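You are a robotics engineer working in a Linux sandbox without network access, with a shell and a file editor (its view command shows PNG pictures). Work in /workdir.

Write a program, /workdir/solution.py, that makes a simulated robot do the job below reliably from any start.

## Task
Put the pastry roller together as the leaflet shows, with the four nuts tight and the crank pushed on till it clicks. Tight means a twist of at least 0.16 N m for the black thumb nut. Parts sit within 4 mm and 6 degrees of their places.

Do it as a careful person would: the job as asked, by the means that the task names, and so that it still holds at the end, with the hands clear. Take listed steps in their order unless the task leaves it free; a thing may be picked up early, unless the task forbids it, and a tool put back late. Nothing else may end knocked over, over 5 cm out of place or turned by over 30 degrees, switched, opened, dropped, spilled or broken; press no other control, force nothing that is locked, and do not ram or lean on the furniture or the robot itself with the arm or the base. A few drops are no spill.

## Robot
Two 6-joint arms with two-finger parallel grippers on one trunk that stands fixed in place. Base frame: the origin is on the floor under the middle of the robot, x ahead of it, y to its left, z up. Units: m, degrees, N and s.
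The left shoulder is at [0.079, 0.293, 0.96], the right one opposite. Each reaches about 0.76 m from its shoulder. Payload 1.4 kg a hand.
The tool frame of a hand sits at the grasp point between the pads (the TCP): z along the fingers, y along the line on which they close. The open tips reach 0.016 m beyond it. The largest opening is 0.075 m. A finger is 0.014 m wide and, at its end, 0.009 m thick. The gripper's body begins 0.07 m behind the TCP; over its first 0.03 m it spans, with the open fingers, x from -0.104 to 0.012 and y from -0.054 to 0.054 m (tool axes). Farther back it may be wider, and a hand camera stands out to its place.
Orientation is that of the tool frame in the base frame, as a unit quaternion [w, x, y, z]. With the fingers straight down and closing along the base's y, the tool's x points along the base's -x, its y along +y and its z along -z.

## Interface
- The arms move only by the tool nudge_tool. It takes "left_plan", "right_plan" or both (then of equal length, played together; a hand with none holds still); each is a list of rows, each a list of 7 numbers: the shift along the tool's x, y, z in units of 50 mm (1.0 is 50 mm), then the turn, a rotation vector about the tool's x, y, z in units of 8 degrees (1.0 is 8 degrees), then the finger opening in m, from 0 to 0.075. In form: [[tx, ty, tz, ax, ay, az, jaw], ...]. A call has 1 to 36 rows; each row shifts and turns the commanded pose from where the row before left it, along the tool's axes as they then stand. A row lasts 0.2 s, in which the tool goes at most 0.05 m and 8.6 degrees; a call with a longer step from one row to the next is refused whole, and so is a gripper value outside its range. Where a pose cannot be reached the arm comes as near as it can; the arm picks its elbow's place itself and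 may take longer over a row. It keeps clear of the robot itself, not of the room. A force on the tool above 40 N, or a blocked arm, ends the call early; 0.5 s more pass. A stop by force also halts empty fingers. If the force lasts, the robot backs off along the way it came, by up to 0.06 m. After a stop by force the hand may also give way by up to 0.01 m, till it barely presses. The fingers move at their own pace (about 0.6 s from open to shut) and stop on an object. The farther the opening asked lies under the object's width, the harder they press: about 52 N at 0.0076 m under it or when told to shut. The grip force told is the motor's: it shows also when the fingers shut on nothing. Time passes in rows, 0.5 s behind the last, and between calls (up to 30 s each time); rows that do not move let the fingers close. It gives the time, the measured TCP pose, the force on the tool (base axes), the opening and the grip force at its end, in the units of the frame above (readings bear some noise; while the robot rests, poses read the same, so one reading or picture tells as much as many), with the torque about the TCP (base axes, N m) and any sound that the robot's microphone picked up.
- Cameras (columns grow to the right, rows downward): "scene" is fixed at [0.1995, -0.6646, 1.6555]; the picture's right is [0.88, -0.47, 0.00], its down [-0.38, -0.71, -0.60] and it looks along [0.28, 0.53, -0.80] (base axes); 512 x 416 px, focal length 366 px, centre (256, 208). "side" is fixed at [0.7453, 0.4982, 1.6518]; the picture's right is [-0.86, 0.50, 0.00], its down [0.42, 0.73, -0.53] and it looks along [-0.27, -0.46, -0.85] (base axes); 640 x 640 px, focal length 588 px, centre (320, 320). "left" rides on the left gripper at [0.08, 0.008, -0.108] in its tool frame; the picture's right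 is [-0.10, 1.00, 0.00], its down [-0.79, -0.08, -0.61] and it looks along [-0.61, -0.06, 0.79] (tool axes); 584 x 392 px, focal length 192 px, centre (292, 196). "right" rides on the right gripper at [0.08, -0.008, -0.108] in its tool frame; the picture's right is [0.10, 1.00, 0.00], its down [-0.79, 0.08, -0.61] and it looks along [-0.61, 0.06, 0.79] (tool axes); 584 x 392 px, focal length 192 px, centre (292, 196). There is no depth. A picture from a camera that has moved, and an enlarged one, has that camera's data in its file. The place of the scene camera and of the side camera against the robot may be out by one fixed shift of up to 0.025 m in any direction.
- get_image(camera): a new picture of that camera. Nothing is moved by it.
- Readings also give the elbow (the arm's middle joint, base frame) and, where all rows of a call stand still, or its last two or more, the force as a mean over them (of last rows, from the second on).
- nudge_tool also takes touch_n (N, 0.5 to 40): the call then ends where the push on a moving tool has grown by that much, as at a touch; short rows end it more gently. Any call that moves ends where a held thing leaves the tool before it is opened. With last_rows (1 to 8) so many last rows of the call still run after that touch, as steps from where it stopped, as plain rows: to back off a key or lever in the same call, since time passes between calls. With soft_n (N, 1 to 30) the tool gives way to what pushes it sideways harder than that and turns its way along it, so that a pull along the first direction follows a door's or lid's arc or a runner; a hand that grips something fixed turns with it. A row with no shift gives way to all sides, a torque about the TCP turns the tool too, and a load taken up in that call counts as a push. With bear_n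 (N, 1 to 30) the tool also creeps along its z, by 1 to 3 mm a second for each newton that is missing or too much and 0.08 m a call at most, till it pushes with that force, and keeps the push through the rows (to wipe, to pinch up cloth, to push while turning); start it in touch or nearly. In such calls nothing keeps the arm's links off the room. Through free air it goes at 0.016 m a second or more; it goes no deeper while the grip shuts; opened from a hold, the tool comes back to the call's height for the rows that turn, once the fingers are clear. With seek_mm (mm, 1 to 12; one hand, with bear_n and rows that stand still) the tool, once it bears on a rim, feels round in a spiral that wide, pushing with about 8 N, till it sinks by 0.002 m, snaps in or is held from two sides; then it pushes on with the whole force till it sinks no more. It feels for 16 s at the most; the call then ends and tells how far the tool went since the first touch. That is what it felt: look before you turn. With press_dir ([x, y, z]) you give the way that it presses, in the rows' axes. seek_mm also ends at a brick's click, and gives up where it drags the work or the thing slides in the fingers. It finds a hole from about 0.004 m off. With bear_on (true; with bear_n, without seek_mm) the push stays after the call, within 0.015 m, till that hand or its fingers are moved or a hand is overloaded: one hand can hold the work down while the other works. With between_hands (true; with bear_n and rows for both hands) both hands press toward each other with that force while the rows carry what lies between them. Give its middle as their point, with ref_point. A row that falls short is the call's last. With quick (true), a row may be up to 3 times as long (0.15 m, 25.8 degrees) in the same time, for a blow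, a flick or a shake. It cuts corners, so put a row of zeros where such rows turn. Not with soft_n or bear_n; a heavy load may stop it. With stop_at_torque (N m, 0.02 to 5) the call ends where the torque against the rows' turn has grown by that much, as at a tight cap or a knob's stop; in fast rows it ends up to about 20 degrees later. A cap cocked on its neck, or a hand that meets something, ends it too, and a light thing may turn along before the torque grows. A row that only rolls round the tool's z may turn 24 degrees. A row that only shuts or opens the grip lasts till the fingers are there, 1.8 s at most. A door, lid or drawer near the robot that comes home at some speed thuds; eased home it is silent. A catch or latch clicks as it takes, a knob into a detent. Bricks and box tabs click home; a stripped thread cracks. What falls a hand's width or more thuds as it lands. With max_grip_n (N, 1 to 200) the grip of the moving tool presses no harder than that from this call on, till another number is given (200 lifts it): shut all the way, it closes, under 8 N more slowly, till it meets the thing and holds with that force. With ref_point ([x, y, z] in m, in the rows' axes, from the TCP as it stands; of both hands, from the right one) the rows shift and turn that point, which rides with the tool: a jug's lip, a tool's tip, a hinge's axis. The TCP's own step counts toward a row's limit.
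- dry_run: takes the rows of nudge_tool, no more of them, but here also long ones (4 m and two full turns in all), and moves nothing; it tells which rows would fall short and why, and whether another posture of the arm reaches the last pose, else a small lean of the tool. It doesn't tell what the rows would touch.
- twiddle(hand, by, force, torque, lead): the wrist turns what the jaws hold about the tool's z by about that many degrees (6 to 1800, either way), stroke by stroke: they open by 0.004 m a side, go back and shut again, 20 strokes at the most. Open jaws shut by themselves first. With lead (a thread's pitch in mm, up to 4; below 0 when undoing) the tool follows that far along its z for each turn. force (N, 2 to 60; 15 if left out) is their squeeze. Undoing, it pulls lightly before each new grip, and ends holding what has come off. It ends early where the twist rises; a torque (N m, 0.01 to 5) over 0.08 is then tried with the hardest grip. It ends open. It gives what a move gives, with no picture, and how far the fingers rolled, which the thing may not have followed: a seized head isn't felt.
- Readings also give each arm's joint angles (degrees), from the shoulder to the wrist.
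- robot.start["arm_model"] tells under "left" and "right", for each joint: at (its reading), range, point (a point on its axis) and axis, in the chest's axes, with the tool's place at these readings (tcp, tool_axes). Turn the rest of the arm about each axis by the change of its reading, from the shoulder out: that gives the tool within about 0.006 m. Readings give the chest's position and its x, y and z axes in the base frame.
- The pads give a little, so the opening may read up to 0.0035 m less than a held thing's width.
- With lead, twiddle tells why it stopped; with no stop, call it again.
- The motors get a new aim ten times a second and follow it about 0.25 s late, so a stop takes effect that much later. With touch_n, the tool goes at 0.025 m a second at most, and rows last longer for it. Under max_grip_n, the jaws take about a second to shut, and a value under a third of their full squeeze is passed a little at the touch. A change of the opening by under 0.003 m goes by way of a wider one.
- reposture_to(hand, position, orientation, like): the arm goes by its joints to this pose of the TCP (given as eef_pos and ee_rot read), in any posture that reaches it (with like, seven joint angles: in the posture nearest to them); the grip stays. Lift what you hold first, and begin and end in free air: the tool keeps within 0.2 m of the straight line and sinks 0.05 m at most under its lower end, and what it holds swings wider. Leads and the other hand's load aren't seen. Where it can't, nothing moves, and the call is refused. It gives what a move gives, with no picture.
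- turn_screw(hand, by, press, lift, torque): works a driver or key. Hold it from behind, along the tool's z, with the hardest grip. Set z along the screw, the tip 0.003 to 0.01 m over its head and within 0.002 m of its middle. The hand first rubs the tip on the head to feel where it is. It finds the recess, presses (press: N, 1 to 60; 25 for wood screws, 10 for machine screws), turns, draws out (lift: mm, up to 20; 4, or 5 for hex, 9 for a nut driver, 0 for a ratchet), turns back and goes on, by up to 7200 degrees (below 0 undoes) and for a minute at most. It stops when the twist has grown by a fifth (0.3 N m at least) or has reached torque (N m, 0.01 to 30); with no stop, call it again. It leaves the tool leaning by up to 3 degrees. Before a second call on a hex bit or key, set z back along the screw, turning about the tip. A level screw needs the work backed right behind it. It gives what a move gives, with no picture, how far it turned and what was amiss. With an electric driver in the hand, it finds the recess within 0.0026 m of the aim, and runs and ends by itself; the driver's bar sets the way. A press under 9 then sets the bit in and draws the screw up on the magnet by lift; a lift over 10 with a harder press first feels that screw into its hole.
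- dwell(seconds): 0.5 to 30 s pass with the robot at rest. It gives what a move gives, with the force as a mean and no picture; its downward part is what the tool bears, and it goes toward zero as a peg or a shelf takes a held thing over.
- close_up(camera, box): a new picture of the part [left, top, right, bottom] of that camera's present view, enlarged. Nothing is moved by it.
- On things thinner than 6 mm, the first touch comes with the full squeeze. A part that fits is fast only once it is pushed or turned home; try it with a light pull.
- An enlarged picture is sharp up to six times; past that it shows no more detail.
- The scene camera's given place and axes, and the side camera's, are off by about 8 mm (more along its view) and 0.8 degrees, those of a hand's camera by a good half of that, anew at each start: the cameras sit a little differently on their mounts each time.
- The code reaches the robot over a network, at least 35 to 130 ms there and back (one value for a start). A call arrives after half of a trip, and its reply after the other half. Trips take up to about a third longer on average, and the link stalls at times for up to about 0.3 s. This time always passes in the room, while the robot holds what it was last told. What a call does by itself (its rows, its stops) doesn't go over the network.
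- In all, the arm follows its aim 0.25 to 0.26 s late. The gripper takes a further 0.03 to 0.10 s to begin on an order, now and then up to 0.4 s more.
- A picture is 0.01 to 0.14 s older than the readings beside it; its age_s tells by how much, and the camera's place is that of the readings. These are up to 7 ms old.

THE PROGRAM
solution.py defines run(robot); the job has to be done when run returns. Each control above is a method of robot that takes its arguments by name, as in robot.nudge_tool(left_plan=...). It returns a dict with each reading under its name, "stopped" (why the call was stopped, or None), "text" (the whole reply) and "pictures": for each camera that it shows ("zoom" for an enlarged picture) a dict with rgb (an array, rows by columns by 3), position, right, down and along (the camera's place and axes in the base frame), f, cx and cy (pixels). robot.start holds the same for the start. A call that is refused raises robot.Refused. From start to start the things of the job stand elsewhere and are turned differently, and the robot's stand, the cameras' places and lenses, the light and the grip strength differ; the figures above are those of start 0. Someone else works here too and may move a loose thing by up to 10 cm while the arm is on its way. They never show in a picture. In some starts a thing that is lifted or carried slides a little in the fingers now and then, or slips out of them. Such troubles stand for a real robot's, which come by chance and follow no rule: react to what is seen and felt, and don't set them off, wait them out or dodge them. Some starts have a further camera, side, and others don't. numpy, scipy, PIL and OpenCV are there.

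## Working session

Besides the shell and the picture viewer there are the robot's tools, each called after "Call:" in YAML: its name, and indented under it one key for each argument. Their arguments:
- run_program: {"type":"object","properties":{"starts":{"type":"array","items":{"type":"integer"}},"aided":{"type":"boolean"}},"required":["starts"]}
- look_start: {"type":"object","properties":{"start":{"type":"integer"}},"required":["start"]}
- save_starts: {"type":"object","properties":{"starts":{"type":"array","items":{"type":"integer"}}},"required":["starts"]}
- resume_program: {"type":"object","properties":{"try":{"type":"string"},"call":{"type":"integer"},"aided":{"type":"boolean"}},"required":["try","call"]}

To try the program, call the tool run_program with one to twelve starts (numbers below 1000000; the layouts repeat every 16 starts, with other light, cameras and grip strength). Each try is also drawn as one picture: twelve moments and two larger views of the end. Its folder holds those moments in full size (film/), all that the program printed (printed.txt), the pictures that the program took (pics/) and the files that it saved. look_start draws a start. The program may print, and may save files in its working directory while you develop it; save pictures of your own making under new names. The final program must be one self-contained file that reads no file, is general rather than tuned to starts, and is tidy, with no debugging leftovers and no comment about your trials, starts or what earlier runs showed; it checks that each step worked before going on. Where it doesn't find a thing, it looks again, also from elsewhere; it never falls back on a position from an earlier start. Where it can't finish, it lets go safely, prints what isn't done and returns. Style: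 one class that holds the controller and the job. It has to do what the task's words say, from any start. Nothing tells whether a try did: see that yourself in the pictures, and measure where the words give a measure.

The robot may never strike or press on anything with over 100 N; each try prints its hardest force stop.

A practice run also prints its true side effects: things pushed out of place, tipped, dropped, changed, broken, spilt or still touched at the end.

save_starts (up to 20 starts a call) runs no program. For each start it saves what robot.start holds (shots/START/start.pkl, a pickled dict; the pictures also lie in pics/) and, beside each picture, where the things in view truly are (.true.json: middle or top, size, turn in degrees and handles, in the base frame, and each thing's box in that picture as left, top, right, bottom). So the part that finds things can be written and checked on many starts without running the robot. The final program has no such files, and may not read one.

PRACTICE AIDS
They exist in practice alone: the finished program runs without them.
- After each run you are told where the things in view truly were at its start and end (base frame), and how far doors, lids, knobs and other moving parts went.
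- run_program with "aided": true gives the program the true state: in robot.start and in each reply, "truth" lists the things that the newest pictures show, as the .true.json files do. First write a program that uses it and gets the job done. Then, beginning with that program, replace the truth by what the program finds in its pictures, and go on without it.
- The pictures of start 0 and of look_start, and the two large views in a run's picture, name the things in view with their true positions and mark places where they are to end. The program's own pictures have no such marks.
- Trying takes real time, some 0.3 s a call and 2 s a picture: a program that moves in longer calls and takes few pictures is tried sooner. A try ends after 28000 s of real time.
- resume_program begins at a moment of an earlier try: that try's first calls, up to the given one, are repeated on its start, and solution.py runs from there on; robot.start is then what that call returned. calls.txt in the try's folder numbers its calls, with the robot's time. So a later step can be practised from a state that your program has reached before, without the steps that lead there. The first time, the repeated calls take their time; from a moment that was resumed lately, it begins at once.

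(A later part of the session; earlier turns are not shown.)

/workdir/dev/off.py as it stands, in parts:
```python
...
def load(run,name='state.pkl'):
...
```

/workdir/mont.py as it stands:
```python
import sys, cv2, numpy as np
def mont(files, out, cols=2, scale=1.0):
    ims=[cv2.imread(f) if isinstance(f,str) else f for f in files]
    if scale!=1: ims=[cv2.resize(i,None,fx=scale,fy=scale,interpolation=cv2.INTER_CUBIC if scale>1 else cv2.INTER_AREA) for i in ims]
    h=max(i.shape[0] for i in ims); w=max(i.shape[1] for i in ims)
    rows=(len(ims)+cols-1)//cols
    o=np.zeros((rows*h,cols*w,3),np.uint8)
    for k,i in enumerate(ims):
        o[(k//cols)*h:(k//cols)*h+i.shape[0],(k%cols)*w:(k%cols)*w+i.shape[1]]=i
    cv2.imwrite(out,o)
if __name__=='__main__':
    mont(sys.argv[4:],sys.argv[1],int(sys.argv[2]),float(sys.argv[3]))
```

```bash
cd /workdir; for r in runs/055_start*; do echo "$r snap=$(grep -c 'heard snap' $r/log.txt) thud=$(grep -c 'heard.*thud' $r/log.txt) coax=$(grep -c COAX $r/log.txt) press=$(grep -c PRESS $r/log.txt) drag=$(grep -c DRAG $r/log.txt) $(tail -1 $r/log.txt)"; grep -E "SEATED (crank|.*roller|pan|feed)|release (pan|feed)|COAX" $r/log.txt | cut -c1-130; done; python3 - <<'EOF'
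import json,glob
for f in glob.glob('/workdir/shots/0/pics/*scene*.true.json')[:1]:
    d=json.load(open(f))
    for t in (d if isinstance(d,list) else d.get('things',d)):
        print({k:v for k,v in t.items() if k!='box'} if isinstance(t,dict) else t)
EOF
```

```text
runs/055_start128 snap=1 thud=0 coax=0 press=2 drag=0 [855 2076] END cpu 462 mem 434
[219 461] SEATED long roller [ 3.   0.   1.4  0.  -0.4  0.1] merits [0.61]
[345 715] SEATED short roller [-0.8 -0.3  1.5  0.  -0.7 -0.1] merits [0.64]
[785 1924]   release pan [ 0.2 77.5 13.8  0.1  0.1]
[788 1926] SEATED pan [ 0.8  1.9 -0.1 -1.2  0.4 -0.5] merits [0.84]
[808 1959]   release feed table [ -0.5 -76.8  15.5 179.9   0.2]
[811 1962] SEATED feed table [ 0.2  1.1 -0.3  0.  -0.4 -0.1] merits [0.71]
[853 2066] SEATED crank [ -1.1   0.1  -0.4 -83.4   0.4   1.8] merits [0.32 0.27 0.28 0.28 0.27 0.27 0.25 0.29 0.28 0.31 0.36 0.36]
runs/055_start129 snap=1 thud=0 coax=0 press=0 drag=0 [794 1802] END cpu 324 mem 456
[200 372] SEATED long roller [ 2.2  0.4  1.1  0.   0.1 -0.2] merits [0.46]
[277 483] SEATED short roller [ 0.6  0.4  1.5 -0.  -0.9 -0.1] merits [0.56]
[728 1668]   release pan [ 1.6 76.9 16.6 -0.2  0.3]
[731 1670] SEATED pan [ 0.4 -0.2  1.1 -0.9 -1.   0.3] merits [0.62]
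[751 1709]   release feed table [ -2.2 -77.3  16.8 179.8   0.6]
[754 1711] SEATED feed table [-0.6  1.4 -0.6  0.2 -0.7 -0.3] merits [0.72]
[792 1793] SEATED crank [  1.1  -0.    0.8 -86.6  -0.2  -0.3] merits [0.41 0.45 0.44 0.39 0.39 0.35 0.35 0.34 0.34 0.3  0.4  0.4 ]
runs/055_start130 snap=1 thud=0 coax=0 press=0 drag=0 [806 1812] END cpu 344 mem 440
[183 344] SEATED long roller [-1.6  0.5  1.4 -0.  -0.5  0.3] merits [0.62]
[260 450] SEATED short roller [ 0.6  0.2  1.  -0.  -0.6  0.5] merits [0.62]
[736 1674]   release pan [-1.7 80.9 21.3  0.2  1. ]
[739 1677] SEATED pan [ 1.2  0.5  1.7 -1.   0.5 -0.4] merits [0.76]
[761 1714]   release feed table [ -2.1 -76.9  14.9  -0.    0.3]
[764 1716] SEATED feed table [-0.6  0.5  0.2 -0.1 -0.   0. ] merits [0.76]
[804 1802] SEATED crank [  0.3  -1.    1.1 -89.6  -0.4  -0. ] merits [0.57 0.61 0.65 0.55 0.55 0.55 0.5  0.47 0.45 0.46 0.58 0.59]
runs/055_start131 snap=1 thud=0 coax=0 press=0 drag=0 [819 1842] END cpu 319 mem 423
[183 352] SEATED long roller [-0.1 -0.5  1.6  0.  -0.6 -0.1] merits [0.57]
[265 492] SEATED short roller [ 0.4 -0.8  1.  -0.  -0.9  0.1] merits [0.7]
[763 1743]   release pan [-0.3 77.9 15.6  0.4  0.4]
[766 1745] SEATED pan [-0.   1.2  2.9 -2.2 -0.6  0.5] merits [0.77]
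[789 1783]   release feed table [  0.4 -78.2  15.8 179.9   0.3]
[792 1785] SEATED feed table [ 0.5 -0.4 -1.  -0.4 -0.   0.1] merits [0.62]
[817 1833] SEATED crank [  0.1   0.6  -0.4 -92.7   0.5  -0.3] merits [0.39 0.45 0.46 0.4  0.36 0.28 0.29 0.25 0.23 0.37 0.37 0.58]
runs/055_start132 snap=1 thud=0 coax=0 press=0 drag=0 [773 1828] END cpu 411 mem 444
[193 346] SEATED long roller [-1.1 -0.9  1.4  0.  -0.2  0.1] merits [0.55]
[262 458] SEATED short roller [ 0.4 -0.2  1.   0.  -1.1  0. ] merits [0.59]
[698 1691]   release pan [  0.8  78.   16.8 179.9   0.3]
[701 1693] SEATED pan [-0.4 -0.3 -2.   0.6 -0.4  0.2] merits [0.6]
[721 1725]   release feed table [  0.8 -76.9  14.4 179.6   0.2]
[724 1727] SEATED feed table [ 1.2 -0.7  1.  -0.1  0.9  1.2] merits [0.55]
[771 1819] SEATED crank [ -0.7  -0.2  -0.2 -85.5   0.5  -0.4] merits [0.34 0.44 0.43 0.35 0.35 0.26 0.28 0.28 0.28 0.25 0.34 0.4 ]
runs/055_start133 snap=1 thud=0 coax=0 press=0 drag=0 [822 1934] END cpu 423 mem 469
[200 418] SEATED long roller [ 0.1 -0.9  1.8 -0.  -1.4 -0. ] merits [0.55]
[290 598] SEATED short roller [-0.3  0.1  0.9  0.  -0.5 -0.1] merits [0.63]
[731 1775]   release pan [-0.2 79.5 18.4  0.3  0.6]
[734 1777] SEATED pan [ 0.4  0.7  2.1  0.4 -0.1  0.7] merits [0.51]
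[757 1816]   release feed table [ -0.2 -79.2  29.4   0.    0.5]
[760 1818] SEATED feed table [-2.   0.8 -1.3 -0.2  0.  -0.2] merits [0.73]
[820 1925] SEATED crank [  0.5  -1.    0.1 -83.    0.6  -0.7] merits [0.38 0.45 0.46 0.38 0.38 0.28 0.28 0.27 0.3  0.29 0.41 0.42]
runs/055_start134 snap=1 thud=0 coax=0 press=0 drag=0 [905 2102] END cpu 450 mem 490
[252 476] SEATED long roller [ 0.4  0.6  1.2  0.  -0.2  0.2] merits [0.54]
[357 727] SEATED short roller [ 0.1  0.2  2.  -0.  -1.   0.5] merits [0.53]
[829 1960]   release pan [  -1.6   78.2   14.6 -180.     0.4]
[832 1962] SEATED pan [-1.5 -0.2 -2.1 -1.1  1.   2.5] merits [0.51]
[856 2001]   release feed table [   0.3  -78.4   14.7 -179.9    0.3]
[859 2003] SEATED feed table [ 1.1 -0.6 -0.1 -0.1 -0.   0.2] merits [0.7]
[903 2092] SEATED crank [  0.6  -0.3   0.7 -85.2  -0.7  -0.5] merits [0.44 0.43 0.46 0.39 0.4  0.36 0.38 0.39 0.41 0.32 0.4  0.55]
runs/055_start135 snap=1 thud=0 coax=0 press=0 drag=1 [811 1918] END cpu 535 mem 521
[174 344] SEATED long roller [-0.6 -0.1  0.4  0.  -1.4  0.4] merits [0.54]
[240 454] SEATED short roller [ 1.1  0.7  1.1  0.  -0.8  0.1] merits [0.55]
[694 1630]   release pan [-0.5 78.2 16.3 -0.3  0.1]
[697 1632] SEATED pan [ 1.7  3.2  3.5 -3.1 -0.6 -0.7] merits [0.66]
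[749 1803]   release pan [ -1.   77.1  15.1 180.    0.4]
[752 1805] SEATED pan [-0.4  0.6 -2.3  2.5 -0.1 -0.3] merits [0.66]
[780 1860]   release feed table [  -1.4  -78.6   15.3 -179.9    0.2]
[783 1862] SEATED feed table [-0.4  0.1 -1.4  0.5 -0.2  0. ] merits [0.63]
[809 1909] SEATED crank [  0.7  -0.1   1.2 -81.9  -0.9  -1.5] merits [0.42 0.44 0.44 0.42 0.32 0.37 0.39 0.4  0.38 0.35 0.35 0.36]
runs/055_start136 snap=1 thud=0 coax=0 press=0 drag=0 [834 1926] END cpu 457 mem 453
[187 314] SEATED long roller [-0.4 -0.4  1.1  0.  -0.6 -0.8] merits [0.59]
[253 412] SEATED short roller [-0.2 -0.2  1.2  0.  -0.3  0.2] merits [0.65]
[713 1668]   release pan [-1.4 77.6 17.5 -0.1  0.8]
[716 1670] SEATED pan [-1.3 -1.4  1.4  0.  -0.3 -0. ] merits [0.81]
[736 1703]   release feed table [   0.6  -77.9   19.2 -179.3    0.4]
[739 1706] SEATED feed table [ 0.2 -0.5 -0.7 -0.2 -0.3 -0.6] merits [0.58]
[832 1917] SEATED crank [ -0.2   0.2  -0.  -93.5   1.3   1.6] merits [0.49 0.37 0.32 0.3  0.3  0.39 0.4  0.39 0.42 0.46 0.54 0.55]
runs/055_start140 snap=1 thud=0 coax=0 press=0 drag=0 [801 1892] END cpu 421 mem 486
[180 385] SEATED long roller [-0.6  0.7  1.6 -0.  -0.7 -0.1] merits [0.59]
[258 511] SEATED short roller [ 0.1 -0.   0.7 -0.  -0.6  0.1] merits [0.68]
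[728 1718]   release pan [-0.3 78.7 56.4  0.2  0.4]
[731 1721] SEATED pan [-0.3 -0.1  1.4  0.7 -0.1 -0.3] merits [0.77]
[752 1754]   release feed table [  1.5 -78.1  19.5   0.1   0.6]
[755 1756] SEATED feed table [-1.2 -0.8  0.2 -0.1 -0.1 -0. ] merits [0.68]
[799 1883] SEATED crank [  0.4  -0.3  -0.2 -90.   -0.   -0. ] merits [0.48 0.52 0.33 0.57 0.65 0.61 0.62 0.57 0.6  0.67 0.82 0.78]
runs/055_start141 snap=1 thud=0 coax=0 press=2 drag=0 [969 2157] END cpu 476 mem 492
[199 369] SEATED long roller [ 0.2  0.1  1.9  0.  -0.6  0.3] merits [0.58]
[274 482] SEATED short roller [ 1.6 -0.5  0.9 -0.  -0.3 -0.1] merits [0.69]
[898 2012]   release pan [  0.3  76.4  16.9 179.6   0.2]
[901 2015] SEATED pan [-1.1 -0.7  2.9  0.8  1.9 -0.3] merits [0.69]
[922 2045]   release feed table [ -0.4 -76.1  14.8   0.4   0.4]
[925 2047] SEATED feed table [ 0.6  1.1 -0.8 -0.2 -0.   0.4] merits [0.7]
[967 2147] SEATED crank [ -0.7   0.7  -0.5 -90.7  -0.2  -0.1] merits [0.04 0.04 0.06 0.07 0.06 0.1  0.06 0.04 0.05 0.11 0.23 0.24]
runs/055_start142 snap=1 thud=0 coax=0 press=0 drag=0 [796 1862] END cpu 391 mem 421
[208 388] SEATED long roller [ 0.9  0.2  1.2  0.  -0.7  0. ] merits [0.53]
[297 519] SEATED short roller [ 0.6  0.7  0.6  0.  -0.6 -0.1] merits [0.6]
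[741 1762]   release pan [-1.  78.2 17.5  0.5  0. ]
[744 1765] SEATED pan [-1.   0.2  2.4 -0.3 -0.2  0.4] merits [0.73]
[764 1799]   release feed table [ -0.  -77.4  30.9  -0.1   0.5]
[767 1802] SEATED feed table [-0.3  0.2 -0.7  0.  -0.1 -0. ] merits [0.78]
[794 1854] SEATED crank [ -0.1  -0.2   0.8 -93.1   0.2   0.2] merits [0.44 0.42 0.47 0.44 0.34 0.33 0.33 0.34 0.35 0.36 0.42 0.54]
{'name': 'pastry roller base', 'centre': [0.421, -0.153, 0.812], 'size': [0.19, 0.23, 0.145], 'yaw': 173.0, 'tilt': 0, 'foot_top_z': [0.74, 0.885]}
{'name': 'riser block', 'centre': [0.386, 0.248, 0.764], 'size': [0.022, 0.08, 0.04], 'yaw': -156.0, 'tilt': 0, 'foot_top_z': [0.744, 0.784]}
{'name': 'riser block', 'centre': [0.637, -0.156, 0.76], 'size': [0.022, 0.08, 0.04], 'yaw': -153.0, 'tilt': 0, 'foot_top_z': [0.74, 0.78]}
{'name': 'lower bearing', 'centre': [0.551, 0.212, 0.754], 'size': [0.022, 0.08, 0.02], 'yaw': 45.0, 'tilt': 0, 'foot_top_z': [0.744, 0.764]}
{'name': 'lower bearing', 'centre': [0.66, 0.385, 0.75], 'size': [0.022, 0.08, 0.02], 'yaw': 43.0, 'tilt': 0, 'foot_top_z': [0.74, 0.76]}
{'name': 'middle bearing', 'centre': [0.537, 0.397, 0.76], 'size': [0.022, 0.08, 0.04], 'yaw': -85.0, 'tilt': 0, 'foot_top_z': [0.74, 0.78]}
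{'name': 'middle bearing', 'centre': [0.707, -0.054, 0.76], 'size': [0.022, 0.08, 0.04], 'yaw': -21.0, 'tilt': 0, 'foot_top_z': [0.74, 0.78]}
{'name': 'bearing cap', 'centre': [0.483, 0.141, 0.754], 'size': [0.022, 0.08, 0.02], 'yaw': -173.0, 'tilt': 0, 'foot_top_z': [0.744, 0.764]}
{'name': 'bearing cap', 'centre': [0.504, 0.277, 0.754], 'size': [0.022, 0.08, 0.02], 'yaw': 86.0, 'tilt': 0, 'foot_top_z': [0.744, 0.764]}
{'name': 'long drive roller', 'centre': [0.396, -0.491, 0.767], 'size': [0.039, 0.039, 0.2], 'yaw': -171.0, 'tilt': 90, 'foot_top_z': [0.745, 0.789]}
{'name': 'short top roller', 'centre': [0.469, -0.47, 0.767], 'size': [0.039, 0.039, 0.182], 'yaw': -171.0, 'tilt': 90, 'foot_top_z': [0.745, 0.789]}
{'name': 'feed table', 'centre': [0.628, -0.262, 0.787], 'size': [0.108, 0.054, 0.094], 'yaw': 175.0, 'tilt': 0, 'foot_top_z': [0.74, 0.834]}
{'name': 'flour pan', 'centre': [0.538, -0.404, 0.757], 'size': [0.108, 0.054, 0.026], 'yaw': -81.0, 'tilt': 0, 'foot_top_z': [0.744, 0.77]}
{'name': 'black thumb nut', 'centre': [0.385, 0.366, 0.749], 'size': [0.028, 0.028, 0.018], 'yaw': 37.0, 'tilt': 0, 'foot_top_z': [0.74, 0.758]}
{'name': 'black thumb nut', 'centre': [0.572, -0.043, 0.749], 'size': [0.028, 0.028, 0.018], 'yaw': -73.0, 'tilt': 0, 'foot_top_z': [0.74, 0.758]}
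{'name': 'black thumb nut', 'centre': [0.454, 0.056, 0.753], 'size': [0.028, 0.028, 0.018], 'yaw': 50.0, 'tilt': 0, 'foot_top_z': [0.744, 0.762]}
```

```bash
cd /workdir && awk '/STEP 14 /,/STEP 15/' runs/055_start133/log.txt | cut -c1-190; awk '/STEP 14 /,/STEP 15/' runs/055_start135/log.txt | cut -c1-190
```

```text
[709 1739] STEP 14 pan
[712 1747] sight pan pic 712 merit 0.57 score 0.57 share 0.96 moved [-6.7 -0.5 -2.3  0.7 -0.1  0. ] 
[712 1747] PICK pan right cost 15.9 skew 8 gap 24 tool [ 602.6 -194.4  766.3 -107.5  163.2] grip [-22.3  25.5  24.7]
[713 1750]     glide True off [-6.6 -1.3 -7.9 -1.2  0.8  0.2] F [-0.3, -0.5, -1.0]
[714 1751]   settle 2 [-15.1  -1.8 -11.6   0.6  -0.4   0. ] -> [-1.5 -1.6 -4.1  0.2 -0.2  0.1]
[715 1753]   settle 0 [ 1.   0.2  0.7  0.1 -0.   0.1] -> [ 1.   0.2  0.7  0.1 -0.   0.1]
[715 1753]   settle 0 [ 1.   0.2  0.7  0.1 -0.   0.1] -> [ 1.   0.2  0.7  0.1 -0.   0.1]
[716 1754]   shut 1.5
[718 1756] inspect pan pic 718 merit 0.72 score 0.72 share 0.66 gap 1.5 moved [-2.1 -0.  -0.5 -0.2 -1.9 -0. ] 
[720 1764] inspect pan pic 720 merit 0.62 score 0.62 share 0.61 gap 1.5 moved [-0.4 -0.   1.5  0.5 -0.3  1. ] 
[721 1764] base right pic 721 score 0.49 share 0.36 innov [ 0.5 -0.9  0.3 -0.  -0.1  0.2] -> [ 436.91 -158.46  742.62  -91.2 ] 
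[722 1766]   settle 1 [-2.5 -0.7  0.2  1.  -0.2  1.2] -> [-0.5  0.1 -1.8 -0.   0.1  0.2]
[723 1766] inspect pan pic 723 merit 0.62 score 0.62 share 0.62 gap 1.5 moved [-0.4  0.1  1.4  0.5  0.1  0.2] 
[724 1766] base right pic 724 score 0.51 share 0.36 innov [-0.  -0.5  1.2  0.1 -0.1  0.3] -> [ 436.81 -158.36  742.73  -91.11] 
[725 1768]   ENTER True aim [ 0. 78. 15. -0.  0.] at [-1.  80.2 18.2  0.3  0.5] F [ 0.82 -1.19  1.2 ]
[726 1769]   ENTER True aim [ 0. 78. 15. -0.  0.] at [-1.  80.2 18.2  0.3  0.5] F [-1.3  -0.02  0.8 ]
[731 1775]   settle 3 [ 0.7  1.7 -3.2 -0.6 -0.2 -0.3] -> [-0.5  1.6 -2.5 -0.5 -0.1 -0. ]
[731 1775]   release pan [-0.2 79.5 18.4  0.3  0.6]
[733 1777]     glide True off [-2.9 -0.1 -7.   0.9 -0.1  0. ] F [-1.1, -0.3, -1.1]
[734 1777] base right pic 734 score 0.54 share 0.39 innov [ 1.6  1.   0.7  0.2 -0.1  0.2] -> [ 436.92 -158.64  742.8   -91.07] 
[734 1777] SEATED pan [ 0.4  0.7  2.1  0.4 -0.1  0.7] merits [0.51]
[734 1777] DUMP 15
[734 1777] STEP 15 feed table
[674 1589] STEP 14 pan
[678 1601] sight pan pic 678 merit 0.58 score 0.58 share 0.94 moved [-3.5 -0.5  0.5 -0.1 -1.7  0.3] 
[678 1601] PICK pan right cost 3.8 skew 0 gap 23 tool [ 362.5 -359.6  769.    89.9  177.8] grip [ 0.  25.5 25. ]
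[679 1605]   settle 1 [  5.1  -3.8 -10.6   0.8  -1.8   0. ] -> [ 0.8 -1.1  0.9  0.2  0.1  0.1]
[680 1606]   settle 0 [-0.7  0.4 -0.  -0.1  0.1 -0.3] -> [-0.7  0.4 -0.  -0.1  0.1 -0.3]
[680 1606]   settle 0 [-0.7  0.4 -0.  -0.1  0.1 -0.3] -> [-0.7  0.4 -0.  -0.1  0.1 -0.3]
[681 1607]   shut 1.4
[683 1609] inspect pan pic 683 merit 0.69 score 0.69 share 0.71 gap 1.4 moved [ 0.6 -0.2 -0.4  0.3 -2.6 -0. ] 
[686 1622] inspect pan pic 686 merit 0.62 score 0.67 share 0.77 gap 1.4 moved [-0.2 -0.6  1.5  1.3  0.4  0.3] 
[687 1622] base right pic 687 score 0.49 share 0.37 innov [-0.5 -2.6  0.8 -0.2  0.  -0.2] -> [ 334.16 -152.8   739.75  -83.72] 
[688 1623]   settle 1 [-0.2 -1.6 -6.3  1.5  0.2  0.1] -> [ 1.   0.9  0.1  0.1 -0.  -0.1]
[689 1623] inspect pan pic 689 merit 0.64 score 0.69 share 0.76 gap 1.4 moved [ 0.  -0.1 -0.2  0.1  0.2  0. ] 
[690 1623] base right pic 690 score 0.47 share 0.37 innov [-0.  -1.3  0.9 -0.1  0.1 -0.2] -> [ 333.96 -152.85  740.01  -83.78] 
[691 1626]   ENTER True aim [ 0. 78. 15. -0.  0.] at [ 1.3 78.6 15.2 -0.1  0.2] F [-0.87  1.3   1.9 ]
[692 1627]   ENTER True aim [ 0. 78. 15. -0.  0.] at [ 0.7 78.4 15.2 -0.   0.2] F [-1.51  0.96  1.8 ]
[694 1630]   settle 0 [-0.5 -1.  -0.6  0.   0.1  0.2] -> [-0.5 -1.  -0.6  0.   0.1  0.2]
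[694 1630]   release pan [-0.5 78.2 16.3 -0.3  0.1]
[697 1632] base right pic 697 score 0.49 share 0.41 innov [-0.6 -1.1  1.6 -0.   0.   0. ] -> [ 333.84 -152.73  740.09  -83.76] 
[697 1632] SEATED pan [ 1.7  3.2  3.5 -3.1 -0.6 -0.7] merits [0.66]
[697 1632] SETBACK the pan does not sit at its place
[703 1645] search pan 3 [ 409.7 -144.1  787.    95.2  176.2] 0.68
[703 1645] REFIND pan [ 414.8 -145.6  758.6  -84.4    3.1] -> [ 410.7 -144.7  779.3   96.   177. ] 
[703 1645] STEP 14 pan
[706 1684] sight pan pic 706 merit 0.71 score 0.71 share 0.78 moved [-0.1  1.1 -5.4  1.6 -0.3 -0.3] 
[706 1684] PICK pan right cost 43.4 skew 0 gap 23 tool [ 441.1 -177.7  778.9  -83.7  178.4] grip [-36.   25.5   7. ]
[707 1695]   settle 1 [-0.1  3.6 -9.6  1.4 -0.2  0.3] -> [-0.1 -0.3  0.9  0.2 -0.1 -0.1]
[708 1697]   settle 0 [-0.2  1.3  0.7 -0.3 -0.   0.1] -> [-0.2  1.3  0.7 -0.3 -0.   0.1]
[708 1697]   settle 0 [-0.2  1.3  0.7 -0.3 -0.   0.1] -> [-0.2  1.3  0.7 -0.3 -0.   0.1]
[709 1702]   shut 5.7
[711 1705] SETBACK the fingers did not close on the pan
[717 1717] search pan 3 [ 406.  -145.5  758.6   95.5    8.6] 0.60
[717 1717] REFIND pan [ 411.6 -144.6  784.7   96.3  178.4] -> [ 410.8 -144.4  780.    95.5  176.7] 
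[717 1717] STEP 14 pan
[717 1717] DRAG pan [ 410.8 -144.4  780.    95.5  176.7]
[718 1749]   shut 0.0
[720 1751] sight pan pic 720 merit 0.78 score 0.78 share 1.00 moved [ 1.4  0.9 -4.2  2.3  1.  -0.7] 
[722 1754]   settle 1 [-0.   2.9 -6.2 -0.3 -0.1  0.2] -> [-0.5 -0.7  0.4 -0.2 -0.1  0.1]
[730 1773] search pan 3 [ 411.2 -145.1  756.5   96.3    8.5] 0.63
[730 1773] REFIND pan [456.3 -64.9 784.2  96.3 179.2] -> [ 410.9 -142.6  752.3   96.     3. ] 
[733 1782] sight pan pic 733 merit 0.74 score 0.74 share 0.97 moved [ 1.3 -0.4  5.4  1.6 -2.9  0.2] 
[733 1782] PICK pan right cost 9.5 skew 0 gap 23 tool [ 438.7 -157.   782.3   96.3  172.5] grip [-18.8 -25.5  24.9]
[734 1786]   settle 1 [ -3.4  -2.5 -14.5  -1.   -2.5   0.6] -> [ 0.6  0.2 -1.8 -0.5 -0.2 -0.1]
[735 1788]   settle 0 [ 1.1 -0.  -0.3 -0.2 -0.2 -0.2] -> [ 1.1 -0.  -0.3 -0.2 -0.2 -0.2]
[735 1788]   settle 0 [ 1.1 -0.  -0.3 -0.2 -0.2 -0.2] -> [ 1.1 -0.  -0.3 -0.2 -0.2 -0.2]
[736 1789]   shut 1.3
[738 1791] inspect pan pic 738 merit 0.74 score 0.74 share 0.78 gap 1.3 moved [-3.3  0.5  3.  -1.   0.1  0.1] 
[740 1793] inspect pan pic 740 merit 0.73 score 0.73 share 0.78 gap 1.3 moved [-0.  -0.  -0.3 -0.4 -0.   0. ] 
[741 1793] base right pic 741 score 0.43 share 0.32 innov [-1.5 -0.   0.4 -0.1  0.2  0.2] -> [ 333.88 -152.4   740.18  -83.69] 
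[743 1796]   settle 2 [-1.7 -1.7 -6.8 -0.4  0.2  0.4] -> [-0.3 -0.6  1.4  0.2 -0.1 -0.1]
[744 1796] inspect pan pic 744 merit 0.74 score 0.74 share 0.78 gap 1.3 moved [ 0.  -0.  -0.2 -0.2  0.   0. ] 
[745 1796] base right pic 745 score 0.46 share 0.31 innov [-0.   0.5  0.  -0.2 -0.  -0. ] -> [ 334.06 -152.36  740.01  -83.69] 
[746 1799]   ENTER True aim [  0.  78.  15. 180.   0.] at [ -0.3  77.6  16.7 179.7   0.4] F [-0.45 -0.46  1.6 ]
[747 1800]   ENTER True aim [  0.  78.  15. 180.   0.] at [ -0.3  77.6  16.7 179.7   0.4] F [-0.43 -1.16 -0.1 ]
[749 1803]   settle 0 [ 0.9 -1.1 -0.2  0.2  0.2 -0.1] -> [ 0.9 -1.1 -0.2  0.2  0.2 -0.1]
[749 1803]   release pan [ -1.   77.1  15.1 180.    0.4]
[752 1805] base right pic 752 score 0.47 share 0.33 innov [-1.  -1.1  1.3 -0.3  0.1  0.2] -> [ 334.05 -152.15  740.05  -83.63] 
[752 1805] SEATED pan [-0.4  0.6 -2.3  2.5 -0.1 -0.3] merits [0.66]
[752 1805] DUMP 15
[752 1805] STEP 15 feed table
```

```bash
cd /workdir && python3 mont.py /tmp/m.png 3 1.0 runs/055_start133/o0720_hand.jpg runs/055_start133/o0723_hand.jpg runs/055_start133/o0734_seat.jpg runs/055_start135/o0689_hand.jpg runs/055_start135/o0697_seat.jpg runs/055_start135/o0752_seat.jpg; cat src/c_vis.py | sed -n 1,175p
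```

```text
# -------------------------------------------------------------------------------------- vision
# A picture has rgb, f, centre, the camera's pose, and the planes of the solids that block its view.

def planes_at(body, pose):
    return body.planes @ inv(pose)


def hidden(planes, eye, points):
    """Which points lie behind or deep inside one of the solids."""
    if not len(planes) or not len(points):
        return np.zeros(len(points), bool)
    rate = (planes[..., :3].reshape(-1, 3) @ (points - eye).T).reshape(len(planes), 12, -1)
    rate[np.abs(rate) < 1e-12] = 1e-12
    t = -(planes[..., :3] @ eye + planes[..., 3] + 0.4 * MM)[..., None] / rate
    enter, leave = np.where(rate < 0, t, 0).max(1), np.where(rate > 0, t, 1).min(1)
    return (enter < leave).any(0)


def project(picture, points):
    local = (points - origin(picture.pose)) @ picture.pose[:3, :3]
    return local[..., :2] / np.maximum(local[..., 2:], 0.01) * picture.f + picture.centre


def inside(picture, pixels, border=3):
    return ((pixels > border) & (pixels < np.array(picture.rgb.shape[1::-1]) - 1 - border)).all(-1)


def outline(body, pose, picture):
    """The points and tangents of the edges that face the camera, in the body's own frame."""
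    eye, edges = origin(inv(pose) @ picture.pose), body.edges
    sight, tangent, radius = eye - edges[:, :3], edges[:, 3:6], edges[:, 12:]
    across = np.cross(tangent, sight)
    sine = np.clip(np.abs(radius) / (norm(across, axis=1, keepdims=True) + 1e-9), 0, 0.99)
    across, sight = unit(across), unit(sight)
    points = (edges[:, :3] + across * radius * np.sqrt(1 - sine ** 2)
              + np.cross(across, tangent) * np.abs(radius) * sine)
    faces = (sight[:, None] * edges[:, 6:12].reshape(-1, 2, 3)).sum(2)
    facing = (faces.max(1) > 0.08) & (faces.min(1) < (0.1 if body.rounded else 2))
    seen = (facing | (radius[:, 0] != 0)) & (np.abs((sight * tangent).sum(1)) < 0.97)
    seen[seen] = ~hidden(body.planes, eye, points[seen])
    return points[seen], tangent[seen]


def in_view(picture, points, blocks=None):
    seen = inside(picture, project(picture, points))
    blocks = picture.blocks if blocks is None else np.concatenate([picture.blocks, blocks])
    seen[seen] = ~hidden(blocks, origin(picture.pose), points[seen])
    return seen


def painted(body, pose, picture):
    """The spots of paint that face the camera."""
    sight = unit(origin(inv(pose) @ picture.pose) - body.paint[:, :3])
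    paint = body.paint[(sight * body.paint[:, 3:6]).sum(1) > 0.2]
    return paint[:, :3], paint[:, 6].astype(int)


def sample(image, pixels):
    pixels = pixels.astype(np.float32)
    return cv2.remap(image, pixels[..., 0], pixels[..., 1], cv2.INTER_LINEAR,
                     borderMode=cv2.BORDER_REPLICATE)


def edges_near(picture, pixels, tangents, reach):
    """The offsets and strengths of the strongest picture edges across each model edge."""
    stride = max(1.0, reach / 12)
    steps = np.arange(-np.ceil(reach / stride) - 2, np.ceil(reach / stride) + 3) * stride
    across = pixels[:, None] + steps[:, None] * (tangents[:, ::-1] * [-1, 1])[:, None]
    colours = sum(sample(picture.smooth, across + k * tangents[:, None])
                  for k in (-1.5, 0, 1.5)) / 3
    slope = norm(colours[:, 2:] - colours[:, :-2], axis=2) / (norm(colours[:, 1:-1], axis=2) + 60)
    before, here, after = slope[:, :-2], slope[:, 1:-1], slope[:, 2:]
    peak = np.where((here > before) & (here >= after) & (here > 0.02), here, 0)
    bend = np.minimum(before - 2 * here + after, -1e-6)
    offsets = steps[2:-2] + stride * np.clip(0.5 * (before - after) / bend, -0.5, 0.5)
    best = np.argsort(-peak, 1)[:, :4]
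    peak = np.take_along_axis(peak, best, 1)
    return np.take_along_axis(offsets, best, 1), peak ** 2 / (peak ** 2 + 0.07 ** 2)


def fit(body, pose, pictures, covariance, widths, blocks=None, mean=None):
    """Moves a body till its edges lie on those of the pictures.

    The widths (mm) are the ever narrower bands in which edges are looked for.  Gives the pose, the
    share of the edges that were found, the share that was in view, and the pictures' information.
    """
    mean, stiffness = pose if mean is None else mean, inv(covariance)
    found = Record(pose=pose, score=0.0, share=0.0, information=np.zeros((6, 6)))
    for width in widths:
        bands, found.share = [], 0.0
        for picture in pictures:
            points, tangents = outline(body, pose, picture)
            seen = in_view(picture, act(pose, points), blocks)
            if seen.sum() < 8:
                continue
            found.share = max(found.share, seen.mean())
            points, tangents = points[seen], tangents[seen]
            pixels = project(picture, act(pose, points))
            along = unit(project(picture, act(pose, points + tangents * MM)) - pixels)
            depth = np.median(act(inv(picture.pose) @ pose, points)[:, 2])
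            sigma = max(0.8, width * MM * picture.f / depth)
            offsets, strength = edges_near(picture, pixels, along, 2.5 * sigma + 1)
            across = along[:, ::-1] * [-1, 1]
            bands.append((picture, points, across, (pixels * across).sum(1)[:, None] + offsets,
                          strength, sigma))
        if not bands:
            return found
        for _ in range(4):
            information, pull, support = np.zeros((6, 6)), np.zeros(6), []
            for picture, points, across, goals, strength, sigma in bands:
                to_camera = inv(picture.pose) @ pose
                local = act(to_camera, points)
                miss = goals - (project(picture, act(pose, points)) * across).sum(1)[:, None]
                votes = strength * np.exp(-0.5 * (miss / sigma) ** 2)
                total = votes.sum(1)
                weight = total / (total + 0.1) / sigma ** 2 / 3
                slope = np.c_[across, -(across * local[:, :2]).sum(1) / local[:, 2]]
                slope = picture.f / local[:, 2:] * slope @ to_camera[:3, :3]
                slope = np.c_[slope, np.radians(np.cross(points, slope))]
                information += slope.T @ (slope * weight[:, None])
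                pull += slope.T @ (weight * (votes * miss).sum(1) / (total + 1e-12))
                support.append(votes.max(1))
            pull += stiffness @ untwist(inv(pose) @ mean)
            pose = pose @ twist(np.linalg.solve(information + stiffness, pull))
        found.pose, found.score, found.information = pose, np.concatenate(support).mean(), information
    return found


def locate(body, pose, picture, covariance, blocks, trust=0.01):
    """The best of several fits that begin as far around the pose as its covariance suggests; a
    later one has to score higher by the trust."""
    best, deviations = None, np.linalg.cholesky(covariance).T
    for step in np.r_[np.zeros((1, 6)), deviations, -deviations]:
        if best and norm(act(twist(step), body.corners) - body.corners, axis=1).max() < 2.5 * MM:
            continue
        found = fit(body, pose @ twist(step), [picture], covariance, (3.5, 2, 1.2, 0.7, 0.45),
                    blocks, pose)
        if best is None or found.score > best.score + trust:
            best = found
    best.merit = best.score * (0.65 + 0.35 * colour_match(body, best.pose, picture, blocks))
    return best


def colour_maps(picture):
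    """How much each pixel looks like each of the parts' colours."""
    if picture.colours is None:
        rgb = picture.smooth / picture.white + 4
        r, g, b = np.moveaxis(rgb, -1, 0)
        bright = rgb.max(-1) / np.percentile(rgb.max(-1), 70)
        pale = rgb.min(-1) / rgb.max(-1)
        rough = cv2.blur(np.abs(bright - cv2.blur(bright, (9, 9))), (11, 11))
        picture.colours = np.stack([
            ramp(g / r, 1.08, 1.3) * ramp(g / b, 0.9, 1.05),
            ramp(g / r - b / g, 0.1, 0.25) * ramp(g / r, 0.5, 0.6) * ramp(g / r, 1.25, 1.1),
            ramp(pale, 0.65, 0.78) * ramp(bright, 0.6, 0.95),
            ramp(r / g, 1.7, 2.1),
            ramp(bright, 0.7, 0.45) * ramp(pale, 0.55, 0.7),
            ramp(pale, 0.5, 0.7),
            ramp(pale, 0.5, 0.7) * ramp(rough, 0.015, 0.045),
            ramp(b / r, 0.7, 1.0)]).astype(np.float32)
    return picture.colours


def colour_match(body, pose, picture, blocks=None):
    points, colours = painted(body, pose, picture)
    seen = in_view(picture, act(pose, points), blocks)
    if not seen.any():
        return 0.0
    u, v = project(picture, act(pose, points[seen])).round().astype(int).T
    return float(colour_maps(picture)[colours[seen], v, u].mean())


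def edge_maps(picture, reach):
    """For eight directions: how strong an edge of that direction lies near each pixel."""
    level = norm(picture.smooth, axis=2) + 60
```

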